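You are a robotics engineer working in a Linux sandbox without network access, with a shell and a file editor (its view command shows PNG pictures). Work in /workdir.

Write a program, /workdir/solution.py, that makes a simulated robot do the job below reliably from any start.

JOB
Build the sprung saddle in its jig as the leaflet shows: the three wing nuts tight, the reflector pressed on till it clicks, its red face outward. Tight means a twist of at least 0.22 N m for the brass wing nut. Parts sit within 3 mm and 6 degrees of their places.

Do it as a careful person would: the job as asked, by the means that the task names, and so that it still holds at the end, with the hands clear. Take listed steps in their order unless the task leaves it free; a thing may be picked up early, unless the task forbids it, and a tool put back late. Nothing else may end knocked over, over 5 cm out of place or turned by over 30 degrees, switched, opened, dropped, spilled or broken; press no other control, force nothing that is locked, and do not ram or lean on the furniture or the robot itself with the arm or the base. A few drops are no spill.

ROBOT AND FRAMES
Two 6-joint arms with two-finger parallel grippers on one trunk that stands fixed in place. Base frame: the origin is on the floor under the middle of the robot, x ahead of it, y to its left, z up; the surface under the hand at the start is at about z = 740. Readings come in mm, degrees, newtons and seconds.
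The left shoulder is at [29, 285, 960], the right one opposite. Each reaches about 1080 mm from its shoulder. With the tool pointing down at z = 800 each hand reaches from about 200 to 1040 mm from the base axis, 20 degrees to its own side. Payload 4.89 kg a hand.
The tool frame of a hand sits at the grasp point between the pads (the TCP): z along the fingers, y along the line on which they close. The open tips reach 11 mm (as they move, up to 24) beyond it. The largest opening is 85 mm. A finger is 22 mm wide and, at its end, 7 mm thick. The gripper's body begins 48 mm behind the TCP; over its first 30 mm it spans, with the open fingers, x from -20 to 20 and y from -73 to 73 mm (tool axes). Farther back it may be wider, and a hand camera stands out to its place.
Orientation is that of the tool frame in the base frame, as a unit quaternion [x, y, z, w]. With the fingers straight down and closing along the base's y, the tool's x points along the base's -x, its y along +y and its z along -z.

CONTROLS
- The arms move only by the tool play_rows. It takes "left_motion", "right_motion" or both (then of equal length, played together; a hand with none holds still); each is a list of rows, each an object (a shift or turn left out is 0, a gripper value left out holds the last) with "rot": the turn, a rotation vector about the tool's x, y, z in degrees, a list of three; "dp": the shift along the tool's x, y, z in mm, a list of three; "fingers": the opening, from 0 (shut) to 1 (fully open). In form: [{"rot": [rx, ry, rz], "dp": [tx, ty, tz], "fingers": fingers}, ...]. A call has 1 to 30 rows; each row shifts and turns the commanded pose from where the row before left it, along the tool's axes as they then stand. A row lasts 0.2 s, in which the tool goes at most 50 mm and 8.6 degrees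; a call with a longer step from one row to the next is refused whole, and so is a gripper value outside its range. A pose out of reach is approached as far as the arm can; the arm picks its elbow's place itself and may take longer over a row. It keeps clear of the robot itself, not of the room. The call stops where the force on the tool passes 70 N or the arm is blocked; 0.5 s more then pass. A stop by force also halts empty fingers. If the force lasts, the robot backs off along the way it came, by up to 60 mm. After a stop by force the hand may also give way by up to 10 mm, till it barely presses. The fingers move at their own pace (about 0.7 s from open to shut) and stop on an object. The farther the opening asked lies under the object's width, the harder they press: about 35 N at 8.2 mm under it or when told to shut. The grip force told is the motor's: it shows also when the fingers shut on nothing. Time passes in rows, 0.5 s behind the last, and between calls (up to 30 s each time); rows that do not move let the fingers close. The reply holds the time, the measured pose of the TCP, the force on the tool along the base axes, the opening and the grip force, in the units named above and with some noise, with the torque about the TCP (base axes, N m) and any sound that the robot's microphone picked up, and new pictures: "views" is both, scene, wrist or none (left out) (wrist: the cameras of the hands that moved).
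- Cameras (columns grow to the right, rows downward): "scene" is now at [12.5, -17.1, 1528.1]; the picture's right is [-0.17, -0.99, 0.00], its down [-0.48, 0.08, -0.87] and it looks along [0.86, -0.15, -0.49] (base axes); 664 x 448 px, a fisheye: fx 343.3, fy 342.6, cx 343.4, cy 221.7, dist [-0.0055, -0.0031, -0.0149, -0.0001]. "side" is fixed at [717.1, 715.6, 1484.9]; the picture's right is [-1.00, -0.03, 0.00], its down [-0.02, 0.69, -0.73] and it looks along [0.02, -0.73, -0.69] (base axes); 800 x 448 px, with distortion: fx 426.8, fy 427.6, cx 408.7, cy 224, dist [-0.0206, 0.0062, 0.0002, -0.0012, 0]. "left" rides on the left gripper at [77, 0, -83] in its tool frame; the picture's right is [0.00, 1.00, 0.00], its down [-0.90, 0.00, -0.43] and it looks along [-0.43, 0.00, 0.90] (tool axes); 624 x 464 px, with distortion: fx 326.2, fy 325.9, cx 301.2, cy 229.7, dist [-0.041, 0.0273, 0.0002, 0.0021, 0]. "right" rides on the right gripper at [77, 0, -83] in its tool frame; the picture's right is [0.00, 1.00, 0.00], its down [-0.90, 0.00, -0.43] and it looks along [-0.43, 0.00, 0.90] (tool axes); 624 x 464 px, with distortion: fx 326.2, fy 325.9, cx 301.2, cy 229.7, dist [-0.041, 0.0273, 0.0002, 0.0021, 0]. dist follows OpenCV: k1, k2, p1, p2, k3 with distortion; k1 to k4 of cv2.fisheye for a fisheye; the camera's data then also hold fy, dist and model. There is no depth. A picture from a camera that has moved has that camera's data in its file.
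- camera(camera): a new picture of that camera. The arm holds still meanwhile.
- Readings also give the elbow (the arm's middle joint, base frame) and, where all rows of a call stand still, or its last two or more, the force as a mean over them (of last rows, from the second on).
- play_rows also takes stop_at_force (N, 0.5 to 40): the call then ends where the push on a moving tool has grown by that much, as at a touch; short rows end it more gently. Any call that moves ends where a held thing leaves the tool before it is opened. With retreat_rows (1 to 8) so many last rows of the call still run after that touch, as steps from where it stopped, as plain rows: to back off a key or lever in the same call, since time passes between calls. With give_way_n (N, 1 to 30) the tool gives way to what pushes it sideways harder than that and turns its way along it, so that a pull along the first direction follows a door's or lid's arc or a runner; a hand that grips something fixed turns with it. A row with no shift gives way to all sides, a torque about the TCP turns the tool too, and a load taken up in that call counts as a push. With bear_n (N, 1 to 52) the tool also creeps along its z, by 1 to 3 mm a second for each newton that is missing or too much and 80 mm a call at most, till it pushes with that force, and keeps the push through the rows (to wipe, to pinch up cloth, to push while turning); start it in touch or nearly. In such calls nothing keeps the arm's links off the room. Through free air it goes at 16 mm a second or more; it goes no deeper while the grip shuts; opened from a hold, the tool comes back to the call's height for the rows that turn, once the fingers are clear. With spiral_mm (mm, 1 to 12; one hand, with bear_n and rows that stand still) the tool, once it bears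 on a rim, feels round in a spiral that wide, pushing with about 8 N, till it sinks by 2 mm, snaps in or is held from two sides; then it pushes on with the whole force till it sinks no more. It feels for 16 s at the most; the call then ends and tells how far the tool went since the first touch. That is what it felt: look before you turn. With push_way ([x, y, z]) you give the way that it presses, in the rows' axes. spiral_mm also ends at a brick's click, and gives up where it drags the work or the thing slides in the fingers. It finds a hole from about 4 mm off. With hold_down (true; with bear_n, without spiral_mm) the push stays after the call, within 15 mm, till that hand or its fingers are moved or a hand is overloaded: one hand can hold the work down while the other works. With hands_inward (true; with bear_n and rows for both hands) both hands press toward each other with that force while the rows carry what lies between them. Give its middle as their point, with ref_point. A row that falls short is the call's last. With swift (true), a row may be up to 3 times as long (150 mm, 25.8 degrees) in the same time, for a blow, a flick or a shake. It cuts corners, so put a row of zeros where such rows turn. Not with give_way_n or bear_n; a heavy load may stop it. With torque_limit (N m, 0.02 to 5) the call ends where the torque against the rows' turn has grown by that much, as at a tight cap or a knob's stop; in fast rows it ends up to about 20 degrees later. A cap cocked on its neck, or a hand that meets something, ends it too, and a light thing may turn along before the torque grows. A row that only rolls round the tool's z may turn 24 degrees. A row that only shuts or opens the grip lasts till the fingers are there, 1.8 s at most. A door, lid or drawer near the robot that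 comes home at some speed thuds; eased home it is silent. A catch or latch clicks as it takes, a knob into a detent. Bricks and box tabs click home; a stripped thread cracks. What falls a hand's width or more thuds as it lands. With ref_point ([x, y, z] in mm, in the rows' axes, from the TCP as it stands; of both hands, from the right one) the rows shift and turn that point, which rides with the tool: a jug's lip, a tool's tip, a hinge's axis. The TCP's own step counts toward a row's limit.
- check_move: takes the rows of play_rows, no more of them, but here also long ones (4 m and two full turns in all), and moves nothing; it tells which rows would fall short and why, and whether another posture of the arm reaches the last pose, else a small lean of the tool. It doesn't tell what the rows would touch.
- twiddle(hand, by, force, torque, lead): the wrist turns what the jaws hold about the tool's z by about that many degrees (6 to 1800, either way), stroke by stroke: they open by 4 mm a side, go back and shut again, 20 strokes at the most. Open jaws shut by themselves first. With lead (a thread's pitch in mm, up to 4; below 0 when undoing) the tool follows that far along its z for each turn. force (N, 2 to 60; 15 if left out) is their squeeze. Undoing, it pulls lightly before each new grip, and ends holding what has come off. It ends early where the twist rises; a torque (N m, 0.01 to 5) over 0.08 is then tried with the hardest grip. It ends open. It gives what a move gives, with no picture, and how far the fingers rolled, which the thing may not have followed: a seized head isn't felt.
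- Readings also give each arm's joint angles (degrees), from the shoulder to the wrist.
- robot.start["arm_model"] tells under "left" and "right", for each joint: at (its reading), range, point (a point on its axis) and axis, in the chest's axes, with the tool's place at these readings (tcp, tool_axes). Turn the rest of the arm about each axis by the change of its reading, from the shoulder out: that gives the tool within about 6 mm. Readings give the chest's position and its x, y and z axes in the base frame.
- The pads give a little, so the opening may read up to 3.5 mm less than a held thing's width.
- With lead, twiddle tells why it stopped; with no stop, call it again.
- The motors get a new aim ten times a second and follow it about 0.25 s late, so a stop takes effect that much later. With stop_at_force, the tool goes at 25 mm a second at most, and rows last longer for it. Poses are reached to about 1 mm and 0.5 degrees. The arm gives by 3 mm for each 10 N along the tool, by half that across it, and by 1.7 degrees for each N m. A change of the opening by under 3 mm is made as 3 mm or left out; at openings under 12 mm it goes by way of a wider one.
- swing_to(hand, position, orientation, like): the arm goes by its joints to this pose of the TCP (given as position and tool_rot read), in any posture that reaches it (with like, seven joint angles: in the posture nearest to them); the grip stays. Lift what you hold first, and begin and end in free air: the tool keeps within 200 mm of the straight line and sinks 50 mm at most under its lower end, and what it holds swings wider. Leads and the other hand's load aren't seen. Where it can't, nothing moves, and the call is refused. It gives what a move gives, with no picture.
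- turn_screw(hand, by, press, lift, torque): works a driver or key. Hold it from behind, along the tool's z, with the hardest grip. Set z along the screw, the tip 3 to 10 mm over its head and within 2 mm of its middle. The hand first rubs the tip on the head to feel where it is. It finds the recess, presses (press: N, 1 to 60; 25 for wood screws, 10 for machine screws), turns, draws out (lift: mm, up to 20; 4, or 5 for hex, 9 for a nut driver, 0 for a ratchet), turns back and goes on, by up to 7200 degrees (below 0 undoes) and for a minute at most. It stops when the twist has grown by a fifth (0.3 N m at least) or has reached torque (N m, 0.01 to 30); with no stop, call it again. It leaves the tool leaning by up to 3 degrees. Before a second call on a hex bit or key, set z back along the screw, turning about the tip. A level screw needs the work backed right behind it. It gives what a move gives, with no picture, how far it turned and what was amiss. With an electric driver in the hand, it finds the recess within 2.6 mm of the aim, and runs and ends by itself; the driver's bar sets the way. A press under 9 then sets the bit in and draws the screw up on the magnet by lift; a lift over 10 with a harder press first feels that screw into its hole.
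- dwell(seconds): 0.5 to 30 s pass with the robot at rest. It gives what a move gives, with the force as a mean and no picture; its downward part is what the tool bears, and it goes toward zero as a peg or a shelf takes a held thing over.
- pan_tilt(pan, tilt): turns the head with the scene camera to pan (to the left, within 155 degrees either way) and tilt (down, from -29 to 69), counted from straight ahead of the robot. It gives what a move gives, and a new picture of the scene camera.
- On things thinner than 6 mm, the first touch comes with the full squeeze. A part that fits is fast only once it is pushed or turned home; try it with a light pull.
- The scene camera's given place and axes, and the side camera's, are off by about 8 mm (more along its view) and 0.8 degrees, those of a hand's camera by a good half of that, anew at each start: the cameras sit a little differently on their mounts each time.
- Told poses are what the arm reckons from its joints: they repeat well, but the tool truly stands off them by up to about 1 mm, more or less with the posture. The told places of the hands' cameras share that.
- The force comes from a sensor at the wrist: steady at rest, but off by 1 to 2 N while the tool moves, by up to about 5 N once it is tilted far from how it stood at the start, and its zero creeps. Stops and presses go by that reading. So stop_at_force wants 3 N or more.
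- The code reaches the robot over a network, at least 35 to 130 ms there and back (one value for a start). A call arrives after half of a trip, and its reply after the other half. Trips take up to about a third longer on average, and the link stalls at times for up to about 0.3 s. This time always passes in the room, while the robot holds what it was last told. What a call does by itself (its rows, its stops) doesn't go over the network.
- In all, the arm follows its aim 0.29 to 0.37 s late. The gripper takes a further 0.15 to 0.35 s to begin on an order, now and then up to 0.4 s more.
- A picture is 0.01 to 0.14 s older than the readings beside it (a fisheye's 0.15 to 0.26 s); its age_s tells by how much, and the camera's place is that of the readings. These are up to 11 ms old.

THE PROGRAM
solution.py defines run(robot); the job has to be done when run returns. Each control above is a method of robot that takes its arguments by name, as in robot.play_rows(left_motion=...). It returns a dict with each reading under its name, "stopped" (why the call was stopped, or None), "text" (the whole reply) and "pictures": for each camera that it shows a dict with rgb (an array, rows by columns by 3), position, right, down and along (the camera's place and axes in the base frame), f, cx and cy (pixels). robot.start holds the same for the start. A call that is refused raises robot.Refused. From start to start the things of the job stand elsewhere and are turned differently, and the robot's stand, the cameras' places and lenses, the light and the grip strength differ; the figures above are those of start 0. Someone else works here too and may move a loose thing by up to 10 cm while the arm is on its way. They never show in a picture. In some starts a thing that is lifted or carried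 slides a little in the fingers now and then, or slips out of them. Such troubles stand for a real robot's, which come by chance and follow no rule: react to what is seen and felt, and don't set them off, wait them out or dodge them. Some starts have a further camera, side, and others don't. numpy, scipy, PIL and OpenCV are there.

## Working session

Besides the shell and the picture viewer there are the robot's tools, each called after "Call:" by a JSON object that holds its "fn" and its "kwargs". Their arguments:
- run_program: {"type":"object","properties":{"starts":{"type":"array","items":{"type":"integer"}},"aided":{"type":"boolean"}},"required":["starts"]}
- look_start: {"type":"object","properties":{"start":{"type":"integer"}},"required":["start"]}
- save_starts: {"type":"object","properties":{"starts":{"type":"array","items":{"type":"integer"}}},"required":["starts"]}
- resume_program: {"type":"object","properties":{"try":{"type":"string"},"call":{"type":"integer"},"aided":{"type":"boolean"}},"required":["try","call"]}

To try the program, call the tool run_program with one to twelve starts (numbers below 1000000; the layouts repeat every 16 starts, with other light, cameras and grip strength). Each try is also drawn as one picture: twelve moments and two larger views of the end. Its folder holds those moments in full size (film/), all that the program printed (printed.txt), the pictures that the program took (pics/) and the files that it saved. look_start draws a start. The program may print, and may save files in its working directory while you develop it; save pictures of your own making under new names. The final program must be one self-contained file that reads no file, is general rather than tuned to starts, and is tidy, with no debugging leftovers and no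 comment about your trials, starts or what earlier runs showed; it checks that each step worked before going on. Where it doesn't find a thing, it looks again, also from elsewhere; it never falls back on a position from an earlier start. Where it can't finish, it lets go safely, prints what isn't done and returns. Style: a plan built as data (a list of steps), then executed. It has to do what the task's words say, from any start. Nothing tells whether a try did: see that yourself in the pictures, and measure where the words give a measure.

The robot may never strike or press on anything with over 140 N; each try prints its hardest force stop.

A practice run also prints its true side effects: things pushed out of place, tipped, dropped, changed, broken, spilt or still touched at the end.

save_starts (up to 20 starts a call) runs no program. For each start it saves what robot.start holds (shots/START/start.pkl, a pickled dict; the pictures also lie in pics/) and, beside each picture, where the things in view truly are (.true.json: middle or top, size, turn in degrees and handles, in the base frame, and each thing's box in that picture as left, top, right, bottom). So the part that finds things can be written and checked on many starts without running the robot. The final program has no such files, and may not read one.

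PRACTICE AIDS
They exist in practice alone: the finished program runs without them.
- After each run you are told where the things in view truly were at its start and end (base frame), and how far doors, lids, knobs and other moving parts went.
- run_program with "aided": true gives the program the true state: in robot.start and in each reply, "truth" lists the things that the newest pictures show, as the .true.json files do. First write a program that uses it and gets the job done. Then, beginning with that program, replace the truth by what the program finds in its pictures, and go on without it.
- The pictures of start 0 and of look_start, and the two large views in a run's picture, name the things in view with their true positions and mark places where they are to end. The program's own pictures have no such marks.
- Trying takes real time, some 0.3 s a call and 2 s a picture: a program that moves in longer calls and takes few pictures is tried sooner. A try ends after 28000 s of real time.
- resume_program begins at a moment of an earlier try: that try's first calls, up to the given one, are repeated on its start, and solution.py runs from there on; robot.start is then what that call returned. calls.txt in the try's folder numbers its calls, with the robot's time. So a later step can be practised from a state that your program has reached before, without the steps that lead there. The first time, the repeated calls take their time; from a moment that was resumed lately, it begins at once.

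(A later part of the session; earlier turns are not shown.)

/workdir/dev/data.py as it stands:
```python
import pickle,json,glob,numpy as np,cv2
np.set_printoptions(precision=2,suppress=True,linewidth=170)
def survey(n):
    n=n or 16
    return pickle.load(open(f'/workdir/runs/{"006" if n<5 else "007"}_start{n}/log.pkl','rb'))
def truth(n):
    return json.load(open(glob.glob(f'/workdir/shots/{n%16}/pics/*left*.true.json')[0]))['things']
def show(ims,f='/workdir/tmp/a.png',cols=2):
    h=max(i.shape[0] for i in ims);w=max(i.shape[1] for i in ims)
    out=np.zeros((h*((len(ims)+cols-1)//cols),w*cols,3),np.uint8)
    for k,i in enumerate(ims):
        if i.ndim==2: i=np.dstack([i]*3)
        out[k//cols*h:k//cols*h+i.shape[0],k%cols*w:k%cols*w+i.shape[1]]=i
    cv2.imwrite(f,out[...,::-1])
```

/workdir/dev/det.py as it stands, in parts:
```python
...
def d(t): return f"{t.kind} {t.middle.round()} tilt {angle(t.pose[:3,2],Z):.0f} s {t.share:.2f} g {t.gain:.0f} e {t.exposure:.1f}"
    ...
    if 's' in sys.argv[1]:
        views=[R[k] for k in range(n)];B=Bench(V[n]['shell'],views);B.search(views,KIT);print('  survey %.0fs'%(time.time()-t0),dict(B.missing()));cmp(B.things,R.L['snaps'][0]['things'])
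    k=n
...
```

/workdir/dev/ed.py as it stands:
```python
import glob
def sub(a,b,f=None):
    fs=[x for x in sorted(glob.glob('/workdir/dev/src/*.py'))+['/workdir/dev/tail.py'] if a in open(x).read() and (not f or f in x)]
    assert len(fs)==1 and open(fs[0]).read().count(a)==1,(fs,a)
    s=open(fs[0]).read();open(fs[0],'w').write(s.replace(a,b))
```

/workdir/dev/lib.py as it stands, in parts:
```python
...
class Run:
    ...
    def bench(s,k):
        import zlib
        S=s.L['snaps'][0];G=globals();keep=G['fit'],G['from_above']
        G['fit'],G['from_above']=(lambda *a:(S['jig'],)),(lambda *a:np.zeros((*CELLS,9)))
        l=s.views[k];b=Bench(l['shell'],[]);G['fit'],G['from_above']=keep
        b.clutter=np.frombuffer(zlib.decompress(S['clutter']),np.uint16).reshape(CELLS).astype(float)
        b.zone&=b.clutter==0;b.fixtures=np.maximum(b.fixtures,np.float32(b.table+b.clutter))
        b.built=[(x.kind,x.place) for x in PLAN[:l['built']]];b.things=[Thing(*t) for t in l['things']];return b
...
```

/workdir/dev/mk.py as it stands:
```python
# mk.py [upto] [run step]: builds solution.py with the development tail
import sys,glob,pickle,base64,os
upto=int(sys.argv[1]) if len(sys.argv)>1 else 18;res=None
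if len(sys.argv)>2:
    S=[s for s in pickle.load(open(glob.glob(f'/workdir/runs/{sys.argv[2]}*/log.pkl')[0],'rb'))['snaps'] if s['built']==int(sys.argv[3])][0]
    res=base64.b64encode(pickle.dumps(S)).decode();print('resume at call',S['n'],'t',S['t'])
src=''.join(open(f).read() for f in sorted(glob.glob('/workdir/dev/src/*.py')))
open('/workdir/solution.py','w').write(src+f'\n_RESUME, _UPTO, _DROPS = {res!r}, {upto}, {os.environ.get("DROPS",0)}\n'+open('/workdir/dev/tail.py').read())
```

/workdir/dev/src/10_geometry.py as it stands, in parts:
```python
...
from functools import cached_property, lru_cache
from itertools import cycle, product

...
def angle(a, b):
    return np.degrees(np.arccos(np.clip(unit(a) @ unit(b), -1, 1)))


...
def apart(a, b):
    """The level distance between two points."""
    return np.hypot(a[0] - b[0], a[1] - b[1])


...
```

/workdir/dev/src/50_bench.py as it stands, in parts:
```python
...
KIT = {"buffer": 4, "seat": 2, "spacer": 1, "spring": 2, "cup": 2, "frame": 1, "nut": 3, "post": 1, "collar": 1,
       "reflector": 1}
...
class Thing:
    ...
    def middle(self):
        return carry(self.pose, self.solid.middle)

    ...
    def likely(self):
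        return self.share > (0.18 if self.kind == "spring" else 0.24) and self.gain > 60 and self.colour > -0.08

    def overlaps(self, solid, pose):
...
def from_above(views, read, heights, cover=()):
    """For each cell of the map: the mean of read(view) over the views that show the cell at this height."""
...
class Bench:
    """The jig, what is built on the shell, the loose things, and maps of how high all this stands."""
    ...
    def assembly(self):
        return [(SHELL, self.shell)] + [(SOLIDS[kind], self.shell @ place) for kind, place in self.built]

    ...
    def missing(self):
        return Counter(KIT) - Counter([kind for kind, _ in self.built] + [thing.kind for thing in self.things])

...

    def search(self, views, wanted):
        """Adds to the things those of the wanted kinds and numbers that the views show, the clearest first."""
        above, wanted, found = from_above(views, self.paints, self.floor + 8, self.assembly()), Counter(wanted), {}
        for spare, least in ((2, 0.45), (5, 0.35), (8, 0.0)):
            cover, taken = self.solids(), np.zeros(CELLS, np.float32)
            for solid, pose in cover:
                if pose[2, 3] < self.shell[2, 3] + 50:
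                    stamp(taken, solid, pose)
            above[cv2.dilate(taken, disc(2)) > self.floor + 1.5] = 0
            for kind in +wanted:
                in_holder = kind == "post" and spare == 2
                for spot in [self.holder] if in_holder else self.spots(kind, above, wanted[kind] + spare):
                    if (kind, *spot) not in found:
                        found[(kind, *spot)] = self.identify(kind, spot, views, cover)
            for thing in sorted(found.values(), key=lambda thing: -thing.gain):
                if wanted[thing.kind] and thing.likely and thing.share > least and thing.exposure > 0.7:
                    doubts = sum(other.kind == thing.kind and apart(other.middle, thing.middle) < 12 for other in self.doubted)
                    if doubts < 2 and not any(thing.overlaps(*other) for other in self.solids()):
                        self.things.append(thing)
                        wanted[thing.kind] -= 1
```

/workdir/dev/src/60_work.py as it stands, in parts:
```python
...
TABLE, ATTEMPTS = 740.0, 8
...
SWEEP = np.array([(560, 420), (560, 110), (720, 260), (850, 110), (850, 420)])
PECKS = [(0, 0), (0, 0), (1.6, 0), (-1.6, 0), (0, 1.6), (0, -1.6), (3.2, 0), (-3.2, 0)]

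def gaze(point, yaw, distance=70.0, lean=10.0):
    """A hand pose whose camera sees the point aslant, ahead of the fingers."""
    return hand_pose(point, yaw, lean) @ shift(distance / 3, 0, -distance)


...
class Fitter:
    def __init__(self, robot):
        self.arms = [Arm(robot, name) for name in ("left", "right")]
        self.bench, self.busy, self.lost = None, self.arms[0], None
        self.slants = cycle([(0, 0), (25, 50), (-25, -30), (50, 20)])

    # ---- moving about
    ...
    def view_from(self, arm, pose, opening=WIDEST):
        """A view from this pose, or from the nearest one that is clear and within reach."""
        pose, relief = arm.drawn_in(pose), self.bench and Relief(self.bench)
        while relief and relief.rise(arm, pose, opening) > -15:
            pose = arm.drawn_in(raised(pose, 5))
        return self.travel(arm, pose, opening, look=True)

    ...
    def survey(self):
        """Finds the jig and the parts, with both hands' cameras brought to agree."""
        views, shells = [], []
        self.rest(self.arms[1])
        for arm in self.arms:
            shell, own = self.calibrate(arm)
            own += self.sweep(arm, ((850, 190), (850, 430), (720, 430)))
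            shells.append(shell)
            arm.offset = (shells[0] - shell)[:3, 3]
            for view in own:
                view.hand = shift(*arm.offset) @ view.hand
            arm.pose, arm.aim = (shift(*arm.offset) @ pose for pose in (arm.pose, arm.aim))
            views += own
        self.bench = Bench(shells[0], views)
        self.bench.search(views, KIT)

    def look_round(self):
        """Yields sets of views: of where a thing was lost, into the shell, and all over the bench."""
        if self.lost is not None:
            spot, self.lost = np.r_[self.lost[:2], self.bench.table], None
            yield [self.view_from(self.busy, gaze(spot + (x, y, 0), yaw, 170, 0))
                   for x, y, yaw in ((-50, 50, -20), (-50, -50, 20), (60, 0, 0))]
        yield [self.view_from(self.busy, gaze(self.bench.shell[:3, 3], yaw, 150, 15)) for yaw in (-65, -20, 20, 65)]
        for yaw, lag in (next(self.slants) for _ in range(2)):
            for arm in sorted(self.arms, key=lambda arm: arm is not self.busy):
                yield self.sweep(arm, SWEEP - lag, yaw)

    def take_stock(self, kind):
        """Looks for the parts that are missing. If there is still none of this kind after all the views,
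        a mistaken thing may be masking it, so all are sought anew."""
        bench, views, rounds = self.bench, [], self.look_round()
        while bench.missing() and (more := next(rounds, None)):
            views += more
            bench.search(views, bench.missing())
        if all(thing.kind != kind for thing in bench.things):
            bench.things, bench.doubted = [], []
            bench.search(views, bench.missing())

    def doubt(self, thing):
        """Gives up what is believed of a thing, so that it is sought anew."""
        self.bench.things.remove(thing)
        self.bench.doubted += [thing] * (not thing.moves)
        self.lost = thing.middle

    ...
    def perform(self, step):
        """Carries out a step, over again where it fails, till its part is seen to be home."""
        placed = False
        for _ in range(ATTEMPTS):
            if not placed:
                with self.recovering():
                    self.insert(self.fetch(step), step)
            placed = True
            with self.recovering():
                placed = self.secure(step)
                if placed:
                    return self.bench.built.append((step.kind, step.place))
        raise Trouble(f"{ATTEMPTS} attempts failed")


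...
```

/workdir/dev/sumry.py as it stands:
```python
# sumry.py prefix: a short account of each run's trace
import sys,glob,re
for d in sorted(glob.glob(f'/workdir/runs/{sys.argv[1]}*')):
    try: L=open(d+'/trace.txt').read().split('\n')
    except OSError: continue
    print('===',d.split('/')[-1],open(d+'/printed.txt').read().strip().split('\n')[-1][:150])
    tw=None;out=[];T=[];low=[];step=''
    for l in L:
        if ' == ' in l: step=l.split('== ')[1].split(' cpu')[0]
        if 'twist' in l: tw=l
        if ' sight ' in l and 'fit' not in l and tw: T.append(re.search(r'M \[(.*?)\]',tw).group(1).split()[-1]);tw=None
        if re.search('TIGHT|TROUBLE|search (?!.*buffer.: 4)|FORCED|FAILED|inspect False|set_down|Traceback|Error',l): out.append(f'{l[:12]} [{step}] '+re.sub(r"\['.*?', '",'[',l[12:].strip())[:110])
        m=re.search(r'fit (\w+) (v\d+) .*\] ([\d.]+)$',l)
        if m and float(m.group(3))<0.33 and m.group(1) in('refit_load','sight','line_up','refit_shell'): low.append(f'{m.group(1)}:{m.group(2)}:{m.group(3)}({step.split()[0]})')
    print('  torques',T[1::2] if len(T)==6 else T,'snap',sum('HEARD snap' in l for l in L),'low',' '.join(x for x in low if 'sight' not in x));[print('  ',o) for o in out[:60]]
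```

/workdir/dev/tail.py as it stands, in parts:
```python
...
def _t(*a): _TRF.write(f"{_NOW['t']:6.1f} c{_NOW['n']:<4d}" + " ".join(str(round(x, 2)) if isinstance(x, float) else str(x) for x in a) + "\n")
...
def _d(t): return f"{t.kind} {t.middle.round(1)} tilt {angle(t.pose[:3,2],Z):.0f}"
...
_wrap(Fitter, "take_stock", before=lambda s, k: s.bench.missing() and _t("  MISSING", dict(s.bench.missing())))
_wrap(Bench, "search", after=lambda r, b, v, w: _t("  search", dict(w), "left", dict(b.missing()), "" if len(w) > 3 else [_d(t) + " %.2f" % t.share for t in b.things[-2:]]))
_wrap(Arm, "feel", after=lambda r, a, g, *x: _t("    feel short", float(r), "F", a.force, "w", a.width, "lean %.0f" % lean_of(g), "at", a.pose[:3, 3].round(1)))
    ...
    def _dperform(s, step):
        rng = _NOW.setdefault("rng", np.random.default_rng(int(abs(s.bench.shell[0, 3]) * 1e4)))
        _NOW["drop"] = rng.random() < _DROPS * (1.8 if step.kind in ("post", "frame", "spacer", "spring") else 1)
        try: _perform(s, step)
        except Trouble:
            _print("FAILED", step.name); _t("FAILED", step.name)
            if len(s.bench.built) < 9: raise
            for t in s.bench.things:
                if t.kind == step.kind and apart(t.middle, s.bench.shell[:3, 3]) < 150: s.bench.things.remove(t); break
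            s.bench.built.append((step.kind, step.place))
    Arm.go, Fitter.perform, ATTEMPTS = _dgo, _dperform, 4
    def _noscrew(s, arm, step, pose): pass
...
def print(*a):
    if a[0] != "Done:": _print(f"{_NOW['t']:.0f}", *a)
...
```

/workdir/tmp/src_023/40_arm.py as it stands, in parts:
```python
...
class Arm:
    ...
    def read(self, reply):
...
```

```bash
cd /workdir && python - <<'EOF'
s=open('dev/det.py').read();i=s.index("    k=n\n")
s=s[:i]+'''    tags=[l['tag'].replace('take_stock','look_round') for l in V]+['-'];k=n;seen=set()
    while k<len(V) and 't' in sys.argv[1]:
        if tags[k] not in('look_round','sweep'): k+=1;continue
        e=k
        while tags[e] in('look_round','sweep'): e+=1
        B=R.bench(k);a=len(B.things);w=B.missing();t0=time.time();views=[];j=k;key=(len(B.built),str(w))
        if key not in seen:
            seen.add(key)
            while j<e and B.missing() and j-k<17:
                m=next(i for i in range(1,99) if tags[j+i]!=tags[j]);m=5 if tags[j]=='sweep' else 4 if m==4 else 3
                views+=[R[i] for i in range(j,min(e,j+m))];j+=m;B.search(views,B.missing())
            out=[]
            for t in B.things[a:]:
                T=[l['truth'] for l in V[k:e] if l['truth']];T=[x for y in T for x in (y.get('things',y) if isinstance(y,dict) else y)]
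                c=[np.linalg.norm(t.middle-x['centre']) for x in T if t.kind in x['name'] and 'centre' in x]
                out.append(d(t)+(' OK' if c and min(c)<7 else ' ???'))
            print('  ',k,dict(w),f'views {j-k}/{e-k} %.0fs'%(time.time()-t0),out or 'NOTHING',flush=True)
        k=e
'''
open('dev/det.py','w').write(s)
EOF
(timeout 1700 python dev/det.py s 021 022 023 025 > tmp/s.txt 2>&1 &); timeout 570 python dev/det.py t 025 023 > tmp/t.txt 2>&1; cut -c1-170 tmp/t.txt
```

```text
== 023_start33
   24 {'buffer': 1} views 3/23 1s ['buffer [849.  44. 756.] tilt 0 s 0.74 g 679 e 2.2 OK']
== 023_start34
   32 {'seat': 1} views 3/3 1s ['seat [ 787. -346.  754.] tilt 1 s 0.70 g 2200 e 2.9 OK']
   43 {'spacer': 1} views 3/3 1s ['spacer [804. 345. 776.] tilt 0 s 0.74 g 1367 e 2.9 OK']
   54 {'spring': 1} views 3/3 3s ['spring [ 839. -276.  771.] tilt 2 s 0.42 g 589 e 2.7 OK']
   65 {'spring': 1} views 3/3 2s ['spring [ 840. -275.  771.] tilt 2 s 0.54 g 934 e 3.0 OK']
   84 {'frame': 1} views 3/3 4s ['frame [857.  15. 779.] tilt 5 s 0.62 g 7718 e 2.7 OK']
   99 {'buffer': 1} views 3/3 1s ['buffer [761. 160. 753.] tilt 0 s 0.74 g 1000 e 3.0 OK']
   122 {'nut': 1} views 3/3 2s ['nut [ 884. -405.  759.] tilt 1 s 0.70 g 1549 e 3.0 OK']
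   133 {'post': 1} views 3/3 7s ['post [779.  45. 759.] tilt 89 s 0.28 g 150 e 1.8 ???']
== 023_start35
   24 {'buffer': 1} views 3/3 1s ['buffer [805. 136. 753.] tilt 1 s 0.68 g 855 e 3.0 OK']
   35 {'seat': 1} views 3/3 1s ['seat [ 747. -263.  755.] tilt 1 s 0.77 g 2178 e 2.5 OK']
   46 {'seat': 1} views 3/3 1s ['seat [ 607. -259.  746.] tilt 1 s 0.76 g 2514 e 2.9 OK']
   77 {'frame': 1} views 3/3 3s ['frame [900. 280. 766.] tilt 0 s 0.80 g 11219 e 2.6 OK']
   92 {'buffer': 1} views 3/3 1s ['buffer [773. 280. 753.] tilt 1 s 0.75 g 751 e 2.2 OK']
   107 {'nut': 1} views 3/3 2s ['nut [ 836. -279.  759.] tilt 1 s 0.71 g 1585 e 3.0 ???']
   129 {'post': 1} views 3/3 1s ['post [734. 356. 801.] tilt 0 s 0.68 g 1848 e 3.0 OK']
   149 {'reflector': 1} views 3/3 2s ['reflector [544.  37. 748.] tilt 90 s 0.73 g 2457 e 2.0 ???']
== 023_start39
   24 {'buffer': 1} views 3/3 1s ['buffer [760. 244. 753.] tilt 1 s 0.73 g 906 e 3.0 OK']
   50 {'spacer': 1} views 3/3 1s ['spacer [841. 319. 757.] tilt 90 s 0.72 g 1522 e 2.9 OK']
   61 {'spring': 1} views 3/3 4s ['spring [ 914. -155.  765.] tilt 90 s 0.32 g 507 e 3.0 OK']
   72 {'spring': 1} views 3/3 4s ['spring [ 905. -154.  765.] tilt 89 s 0.25 g 400 e 3.0 OK']
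   93 {'cup': 1} views 3/3 1s ['cup [ 841. -377.  755.] tilt 2 s 0.53 g 835 e 2.7 OK']
   108 {'frame': 1} views 3/8 5s ['frame [875. 102. 780.] tilt 4 s 0.58 g 6641 e 2.4 OK']
   132 {'buffer': 1} views 3/23 1s ['buffer [796.  26. 757.] tilt 2 s 0.75 g 992 e 3.0 OK']
   215 {'nut': 1} views 3/3 4s ['nut [ 802. -138.  759.] tilt 1 s 0.62 g 1269 e 3.0 ???']
   224 {'nut': 1} views 3/3 4s ['nut [ 802. -138.  759.] tilt 1 s 0.62 g 1223 e 3.0 ???']
   267 {'post': 1} views 3/3 8s ['post [853. 410. 752.] tilt 90 s 0.28 g 69 e 2.9 ???']
== 023_start43
   36 {'spacer': 1} views 3/3 1s ['spacer [882.  80. 775.] tilt 0 s 0.85 g 1356 e 2.1 OK']
   47 {'spring': 1} views 3/3 1s ['spring [ 949. -232.  772.] tilt 3 s 0.51 g 863 e 3.0 OK']
   58 {'spring': 1} views 3/23 5s ['spring [ 873. -162.  768.] tilt 92 s 0.29 g 300 e 2.7 OK']
== 023_start94
   32 {'seat': 1} views 3/3 1s ['seat [ 723. -161.  755.] tilt 0 s 0.78 g 2571 e 3.0 OK']
   43 {'spacer': 1} views 3/3 1s ['spacer [808. 416. 776.] tilt 0 s 0.85 g 1614 e 1.8 OK']
   54 {'spring': 1} views 3/3 3s ['spring [895. -49. 765.] tilt 88 s 0.40 g 687 e 3.0 OK']
   80 {'frame': 1} views 3/3 5s ['frame [861. 164. 780.] tilt 5 s 0.60 g 7364 e 2.8 OK']
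   99 {'buffer': 1} views 3/3 1s ['buffer [711. 403. 754.] tilt 2 s 0.71 g 949 e 3.0 OK']
   120 {'nut': 1} views 8/8 12s ['nut [681.  32. 756.] tilt 131 s 0.32 g 153 e 4.0 ???']
   145 {'nut': 1} views 3/3 1s ['nut [566.  36. 750.] tilt 0 s 0.73 g 1688 e 3.0 ???']
   156 {'post': 1} views 3/3 7s ['post [ 987. -159.  756.] tilt 87 s 0.33 g 156 e 1.7 ???']
== 025_start36
   28 {'seat': 1} views 3/3 1s ['seat [ 698. -176.  755.] tilt 1 s 0.67 g 2083 e 3.0 OK']
   39 {'seat': 1} views 3/3 1s ['seat [ 811. -262.  755.] tilt 1 s 0.74 g 2290 e 3.0 OK']
   50 {'spacer': 1} views 3/3 1s ['spacer [812. 300. 776.] tilt 0 s 0.80 g 1361 e 2.5 OK']
   65 {'spring': 1} views 3/3 1s ['spring [843. -97. 775.] tilt 1 s 0.50 g 731 e 2.8 OK']
   76 {'cup': 1} views 3/3 2s ['cup [860. -94. 757.] tilt 0 s 0.48 g 821 e 3.0 OK']
   87 {'cup': 1} views 3/7 2s ['cup [ 803. -140.  759.] tilt 26 s 0.71 g 985 e 2.4 OK']
   103 {'frame': 1} views 3/3 4s ['frame [922. 201. 766.] tilt 0 s 0.73 g 10653 e 3.0 OK']
   118 {'buffer': 1} views 3/3 1s ['buffer [769.   1. 763.] tilt 37 s 0.76 g 926 e 2.7 OK']
   163 {'buffer': 1} views 4/24 2s ['buffer [769.   1. 763.] tilt 37 s 0.85 g 1202 e 3.8 OK']
== 025_start38
   32 {'seat': 1} views 3/3 1s ['seat [ 760. -259.  754.] tilt 1 s 0.79 g 2176 e 2.5 OK']
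   51 {'spring': 1} views 3/3 3s ['spring [ 875. -148.  771.] tilt 1 s 0.50 g 868 e 3.0 OK']
   62 {'cup': 1} views 3/3 3s ['cup [ 855. -131.  756.] tilt 3 s 0.35 g 243 e 2.4 ???']
   73 {'cup': 1} views 3/3 1s ['cup [ 857. -170.  754.] tilt 1 s 0.64 g 1214 e 3.0 OK']
   84 {'frame': 1} views 3/3 3s ['frame [902. 280. 766.] tilt 0 s 0.79 g 11463 e 2.9 OK']
   99 {'buffer': 1} views 3/3 1s ['buffer [802.  52. 756.] tilt 1 s 0.81 g 1106 e 3.0 OK']
   117 {'nut': 1} views 3/3 2s ['nut [796.  35. 760.] tilt 90 s 0.55 g 856 e 2.9 OK']
   148 {'nut': 1} views 3/3 4s ['nut [728. -10. 756.] tilt 129 s 0.65 g 1334 e 3.0 ???']
   160 {'nut': 1} views 3/27 4s ['nut [796.  34. 760.] tilt 91 s 0.59 g 954 e 3.0 OK']
   231 {'post': 1} views 3/3 6s ['post [776. 347. 760.] tilt 90 s 0.48 g 1414 e 2.0 OK']
   248 {'reflector': 1} views 3/3 3s ['reflector [845. 319. 755.] tilt 90 s 0.83 g 2378 e 1.0 ???']
== 025_start40
   28 {'seat': 1} views 3/3 1s ['seat [ 643. -252.  746.] tilt 1 s 0.72 g 2407 e 3.0 OK']
   51 {'spring': 1} views 3/3 1s ['spring [ 844. -104.  775.] tilt 2 s 0.50 g 784 e 2.8 OK']
   62 {'cup': 1} views 3/3 2s ['cup [871. -96. 759.] tilt 10 s 0.57 g 1088 e 2.9 OK']
   84 {'frame': 1} views 3/3 4s ['frame [949. 216. 766.] tilt 0 s 0.71 g 10528 e 3.0 OK']
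   95 {'buffer': 1} views 3/3 1s ['buffer [787. 122. 754.] tilt 1 s 0.71 g 968 e 3.0 OK']
   107 {'buffer': 1} views 3/27 1s ['buffer [772.  15. 765.] tilt 42 s 0.79 g 1053 e 2.0 OK']
   138 {'buffer': 1} views 4/24 2s ['buffer [772.  15. 764.] tilt 138 s 0.79 g 1102 e 4.0 OK']
   267 {'post': 1} views 3/3 9s ['post [829. 209. 760.] tilt 89 s 0.30 g 458 e 2.4 OK']
   295 {'reflector': 1} views 3/3 3s ['reflector [622.  25. 761.] tilt 90 s 0.65 g 1680 e 3.0 ???']
== 025_start41
   28 {'seat': 1} views 3/3 1s ['seat [ 818. -134.  763.] tilt 177 s 0.57 g 1194 e 2.9 OK']
   45 {'seat': 1} views 3/3 1s ['seat [602.  -0. 745.] tilt 180 s 0.80 g 1895 e 3.0 OK']
   64 {'spacer': 1} views 3/3 1s ['spacer [825. 191. 775.] tilt 0 s 0.80 g 1635 e 2.0 OK']
   82 {'spring': 1} views 3/3 5s ['spring [605.  -4. 755.] tilt 91 s 0.25 g 359 e 2.0 OK']
   112 {'frame': 1} views 3/3 2s ['frame [900. 275. 766.] tilt 0 s 0.75 g 8954 e 2.2 OK']
   136 {'nut': 1} views 3/3 2s ['nut [ 759. -173.  759.] tilt 1 s 0.66 g 1432 e 2.0 OK']
   155 {'post': 1} views 3/3 1s ['post [732. 347. 801.] tilt 12 s 0.60 g 1466 e 2.0 OK']
   202 {'collar': 1} views 3/3 3s ['collar [703. 119. 755.] tilt 1 s 0.81 g 2030 e 3.0 OK']
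   225 {'reflector': 1} views 3/3 3s ['reflector [795. 306. 762.] tilt 2 s 0.64 g 1577 e 2.8 ???']
== 025_start42
   40 {'spring': 1} views 3/3 3s ['spring [937. -54. 771.] tilt 1 s 0.48 g 642 e 3.0 OK']
   51 {'spring': 1} views 3/3 5s ['spring [ 843. -328.  761.] tilt 73 s 0.33 g 410 e 3.0 OK']
   64 {'cup': 1} views 3/3 2s ['cup [814. -86. 754.] tilt 4 s 0.53 g 926 e 2.9 OK']
   85 {'frame': 1} views 3/3 5s ['frame [875. 215. 779.] tilt 11 s 0.64 g 7024 e 2.3 OK']
   108 {'nut': 1} views 3/3 1s ['nut [ 875. -271.  758.] tilt 0 s 0.71 g 1599 e 2.9 ???']
   122 {'nut': 1} views 3/3 3s ['nut [809.  -6. 760.] tilt 89 s 0.52 g 693 e 2.8 OK']
   163 {'nut': 1} views 4/4 3s ['nut [808.  -7. 760.] tilt 90 s 0.59 g 754 e 2.3 OK']
   220 {'post': 1} views 3/3 8s ['post [881. 125. 761.] tilt 86 s 0.38 g 292 e 1.4 ???']
   303 {'collar': 1} views 3/3 3s ['collar [766. 307. 756.] tilt 2 s 0.81 g 1620 e 2.4 OK']
== 025_start44
   24 {'buffer': 1} views 3/27 1s ['buffer [834. 204. 765.] tilt 53 s 0.73 g 831 e 2.8 OK']
   53 {'buffer': 2} views 17/27 11s ['buffer [748. 257. 754.] tilt 0 s 0.78 g 1022 e 3.0 OK']
```

```bash
cd /workdir && cat tmp/s.txt | cut -c1-120 | paste -sd' ' | sed 's/==/\n==/g'; cat > tmp/c2.py <<'EOF'
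exec(open('/workdir/dev/lib.py').read())
def d(t): return f"{t.kind} {t.middle.round()} tilt {angle(t.pose[:3,2],Z):.0f} s {t.share:.2f} g {t.gain:.0f} c {t.colour:.2f} e {t.exposure:.1f}"
_i=Bench.identify
def ii(s,k,spot,*a):
    t=_i(s,k,spot,*a);print('   ',spot,d(t));return t
Bench.identify=ii
R=Run('025_start44');B=R.bench(53);B.search([R[k] for k in range(53,60)],B.missing())
R=Run('025_start38');B=R.bench(62);B.search([R[k] for k in range(62,65)],B.missing());print([x for x in R.views[63]['truth'] if 'cup' in x['name']])
EOF
python tmp/c2.py
```

```text
== 021_start11   survey 29s {} 
== 021_start14   survey 35s {} 
== 021_start3   survey 29s {} 
== 021_start4   survey 35s {} 
== 021_start5   survey 31s {} 
== 021_start6   survey 30s {} 
== 022_start20   survey 34s {} 
== 022_start22   survey 27s {} 
== 022_start24   survey 31s {} 
== 022_start29   survey 32s {} 
== 022_start31   survey 33s {} 
== 022_start78   survey 43s {}     NEW post [735. 455. 800.] tilt 2 s 0.47 g 775 e 3.6     GONE post [ 987. -193.  756.] 
== 023_start33   survey 29s {} 
== 023_start34
    [749. 259.] buffer [748. 257. 754.] tilt 1 s 0.79 g 821 c 0.12 e 3.1
    [839. 203.] buffer [834. 204. 765.] tilt 54 s 0.60 g 608 c -0.13 e 3.6
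    [ 965. -197.] buffer [ 965. -197.  754.] tilt 0 s 0.00 g 0 c 0.00 e 0.0
    [1021. -317.] buffer [1018. -312.  744.] tilt 0 s 0.48 g 293 c -0.63 e 1.0
    [ 983. -237.] buffer [ 983. -237.  745.] tilt 0 s 0.00 g 0 c 0.00 e 0.0
    [ 863. -135.] cup [ 855. -131.  756.] tilt 3 s 0.35 g 243 c 0.14 e 2.4
    [ 985. -301.] cup [ 989. -311.  749.] tilt 30 s 0.27 g -135 c -0.25 e 1.9
    [ 983. -255.] cup [ 989. -267.  749.] tilt 31 s 0.20 g -248 c 0.03 e 2.0
    [979. 243.] cup [989. 230. 750.] tilt 29 s 0.22 g -168 c -0.03 e 1.9
    [ 979. -339.] cup [ 992. -344.  750.] tilt 15 s 0.47 g 180 c -0.27 e 0.5
    [1089. -301.] cup [1076. -311.  745.] tilt 1 s 0.13 g -330 c 0.00 e 1.9
[{'name': 'spring cup', 'centre': [852.0, -127.0, 770.0], 'size': [38.0, 38.0, 12.0], 'yaw': -94.0, 'tilt': 0, 'foot_top_z': [764.0, 776.0]}, {'name': 'spring cup', 'centre': [911.0, -306.0, 755.0], 'size': [38.0, 38.0, 12.0], 'yaw': -1.0, 'tilt': 0, 'foot_top_z': [749.0, 761.0]}]
```

```bash
cd /workdir && cat > tmp/e.py <<'EOF'
exec(open('dev/ed.py').read())
sub('''        return self.share > (0.18 if self.kind == "spring" else 0.24) and self.gain > 60 and self.colour > -0.08
''','''        least_share, least_colour = 0.18 if self.kind == "spring" else 0.24, -0.08 - max(0, self.share - 0.45)
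        return self.share > least_share and self.colour > least_colour and self.gain > 60
''')
sub('''    def search(self, views, wanted):
        """Adds to the things those of the wanted kinds and numbers that the views show, the clearest first."""
        above, wanted, found = from_above(views, self.paints, self.floor + 8, self.assembly()), Counter(wanted), {}
''','''    def search(self, views, least_gain=280):
        """Adds to the things those of the missing ones that the views show, the clearest first."""
        above, wanted, found = from_above(views, self.paints, self.floor + 8, self.assembly()), self.missing(), {}
''')
sub("if wanted[thing.kind] and thing.likely and thing.share > least and thing.exposure > 0.7:","if wanted[thing.kind] and thing.likely and thing.share > least and thing.gain > least_gain and thing.exposure > 0.7:")
sub("self.bench.search(views, KIT)","self.bench.search(views)")
a=open('dev/src/60_work.py').read();i=a.index('    def take_stock');j=a.index('    def doubt')
sub(a[i:j],'''    def take_stock(self, kind):
        """Looks for the parts that are missing; faint signs count only after all the views. If there is still
        none of this kind, a mistaken thing may be masking it, so all are sought anew."""
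        bench, views, rounds = self.bench, [], self.look_round()
        while bench.missing() and (more := next(rounds, None)):
            views += more
            bench.search(views)
        if bench.missing():
            bench.search(views, least_gain=0)
        if all(thing.kind != kind for thing in bench.things):
            bench.things, bench.doubted = [], []
            bench.search(views, least_gain=0)

''')
sub("for yaw, lag in (next(self.slants) for _ in range(2)):","for yaw, lag in islice(self.slants, 2):")
sub('''        self.bench, self.busy, self.lost = None, self.arms[0], None
        self.slants = cycle([(0, 0), (25, 50), (-25, -30), (50, 20)])
''','''        self.bench, self.busy, self.lost, self.slants = None, self.arms[0], None, iter(SLANTS)
''')
sub("import cycle, product","import islice, product")
sub('''PECKS = [''','''SLANTS = [(0, 0), (25, 50), (-25, -30), (50, 20), (10, 80), (-45, 10), (35, -20), (-10, 40)]  # a sweep's yaw and shift
PECKS = [''')
sub('''        placed = False
        for _ in range(ATTEMPTS):''','''        placed, self.slants = False, iter(SLANTS)
        for _ in range(ATTEMPTS):''')
sub('''lambda r, b, v, w: _t("  search", dict(w), "left", dict(b.missing()), "" if len(w) > 3 else [_d(t) + " %.2f" % t.share for t in b.things[-2:]]))''',
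'''lambda r, b, v, **k: _t("  search", len(v), k, "left", dict(b.missing()), [_d(t) + " %.2f %.0f" % (t.share, t.gain) for t in b.things[-1:]]))''')
s=open('dev/det.py').read().replace("B.search(views,KIT)","B.search(views)").replace("B.search(views,B.missing())","B.search(views)");open('dev/det.py','w').write(s)
s=open('dev/sumry.py').read().replace("search (?!.*buffer.: 4)","search|MISSING");open('dev/sumry.py','w').write(s)
EOF
python tmp/e.py; sleep 200; cat tmp/s.txt | cut -c1-120 | paste -sd' ' | sed 's/==/\n==/g' | tail -12; python - <<'EOF'
import re,glob
for f in sorted(glob.glob('/workdir/runs/025*/trace.txt')):
    L=open(f).read().split('\n')
    for i,l in enumerate(L):
        if 'TROUBLE' in l and ('did not close' in l or 'did not get' in l or 'cup is within' in l):
            print(f.split('/')[-2]);print('\n'.join(x[:170] for x in [x for x in L[max(0,i-14):i+1] if ' fit ' not in x][-5:]))
EOF
```

```text
== 022_start29   survey 32s {} 
== 022_start31   survey 33s {} 
== 022_start78   survey 43s {}     NEW post [735. 455. 800.] tilt 2 s 0.47 g 775 e 3.6     GONE post [ 987. -193.  756.] 
== 023_start33   survey 29s {} 
== 023_start34   survey 29s {} 
== 023_start35   survey 27s {} 
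== 023_start39   survey 25s {} 
== 023_start43   survey 32s {} 
== 023_start94   survey 34s {} 
== 025_start36   survey 34s {} 
== 025_start38   survey 30s {} 
== 025_start40
025_start36
 184.2 c59    choose right seat [ 735.2 -197.6  754.7] tilt 1 cost 16 direct True lean 1 yaw -0 open 58
 190.5 c61    inspect True seat [ 735.2 -197.5  755. ] tilt 0 [ 0.2 -0.5 -0. ]
 190.5 c61    grip right seat [ 735.2 -197.5  755. ] tilt 0 cost 6 direct False lean 0 yaw -0 open 58 
 196.1 c63      feel short 0.0 F [-0.3  1.4 -0.8] w 58.5 lean 0 at [ 734.8 -197.1  772.4]
 198.9 c65    TROUBLE the fingers did not close on the seat
025_start38
1166.4 c486    HEARD thud
1166.4 c486   TROUBLE the reflector left the left hand
1178.0 c491   sight None
1178.0 c491   MISSING {'reflector': 1}
1181.6 c492   TROUBLE the right hand did not get where it was sent
025_start40
 332.9 c128   MISSING {'cup': 1}
 338.6 c131   search {'cup': 1} left {} ['reflector [806.8 413.7 753.5] tilt 107 0.64', 'cup [871.4 -96.3 758.7] tilt 10 0.57']
 338.6 c131   choose right cup [871.4 -96.3 758.7] tilt 10 cost 94 direct False lean 41 yaw -70 open 56
 346.1 c133   inspect True cup [869.2 -94.7 757.9] tilt 180 [ 0.2  2.3 -3.1]
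 346.1 c133   TROUBLE no cup is within reach
025_start41
 987.5 c377   choose left post [811.5 411.8 748.4] tilt 90 cost 64 direct True lean 52 yaw 7 open 40
 996.3 c379   inspect True post [800.2 411.7 749.7] tilt 90 [ 67.2  65.7 -52.3]
 996.3 c379   grip left post [800.2 411.7 749.7] tilt 90 cost 40 direct False lean 52 yaw 7 open 40 
1002.4 c381     feel short 0.0 F [ 0.2 -0.2 -2.7] w 39.9 lean 52 at [787.6 417.2 769.7]
1005.6 c383   TROUBLE the fingers did not close on the post
025_start41
1117.6 c417   choose right post [ 775.2 -410.9  750.2] tilt 90 cost 49 direct True lean 50 yaw -0 open 40
1127.1 c419   inspect True post [ 774.8 -411.1  749.7] tilt 90 [ 173.8 -614.1    2.7]
1127.1 c419   grip right post [ 774.8 -411.1  749.7] tilt 90 cost 35 direct False lean 50 yaw -0 open 40 
1133.2 c421     feel short 0.0 F [0.9 0.5 0.2] w 39.6 lean 50 at [ 762.6 -411.3  771.3]
1136.4 c423   TROUBLE the fingers did not close on the post
025_start42
 633.0 c247   choose right nut [ 918.8 -220.6  758.7] tilt 1 cost 42 direct False lean 1 yaw -7 open 56
 642.5 c250   inspect True nut [ 918.9 -220.8  758.9] tilt 0 [130.9  10.2  -1.1]
 642.5 c250   grip right nut [ 918.9 -220.8  758.9] tilt 0 cost 1 direct False lean 0 yaw -7 open 56 
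 647.4 c252     feel short 0.0 F [0.4 0.2 0.7] w 56.3 lean 0 at [ 919.  -221.1  778.8]
 650.8 c254   TROUBLE the fingers did not close on the nut
```

```bash
cd /workdir && cat > tmp/e.py <<'EOF'
exec(open('dev/ed.py').read())
sub('''            yield [self.view_from(self.busy, gaze(spot + (x, y, 0), yaw, 170, 0))
''','''            arm = min(self.arms, key=lambda arm: apart(arm.base, spot) - 100 * (arm is self.busy))
            yield [self.view_from(arm, gaze(spot + (x, y, 0), yaw, 170, 0))
''')
sub('''(1.8 if step.kind in ("post", "frame", "spacer", "spring") else 1)''','''(1.8 if step.kind in ("buffer", "nut", "collar", "reflector") else 0.7)''')
sub("ATTEMPTS = _dgo, _dperform, 4","ATTEMPTS = _dgo, _dperform, 5")
EOF
python tmp/e.py; DROPS=0.45 python dev/mk.py; tail -3 tmp/s.txt
```

```text
== 025_start40
  survey 32s {}
== 025_start41
```

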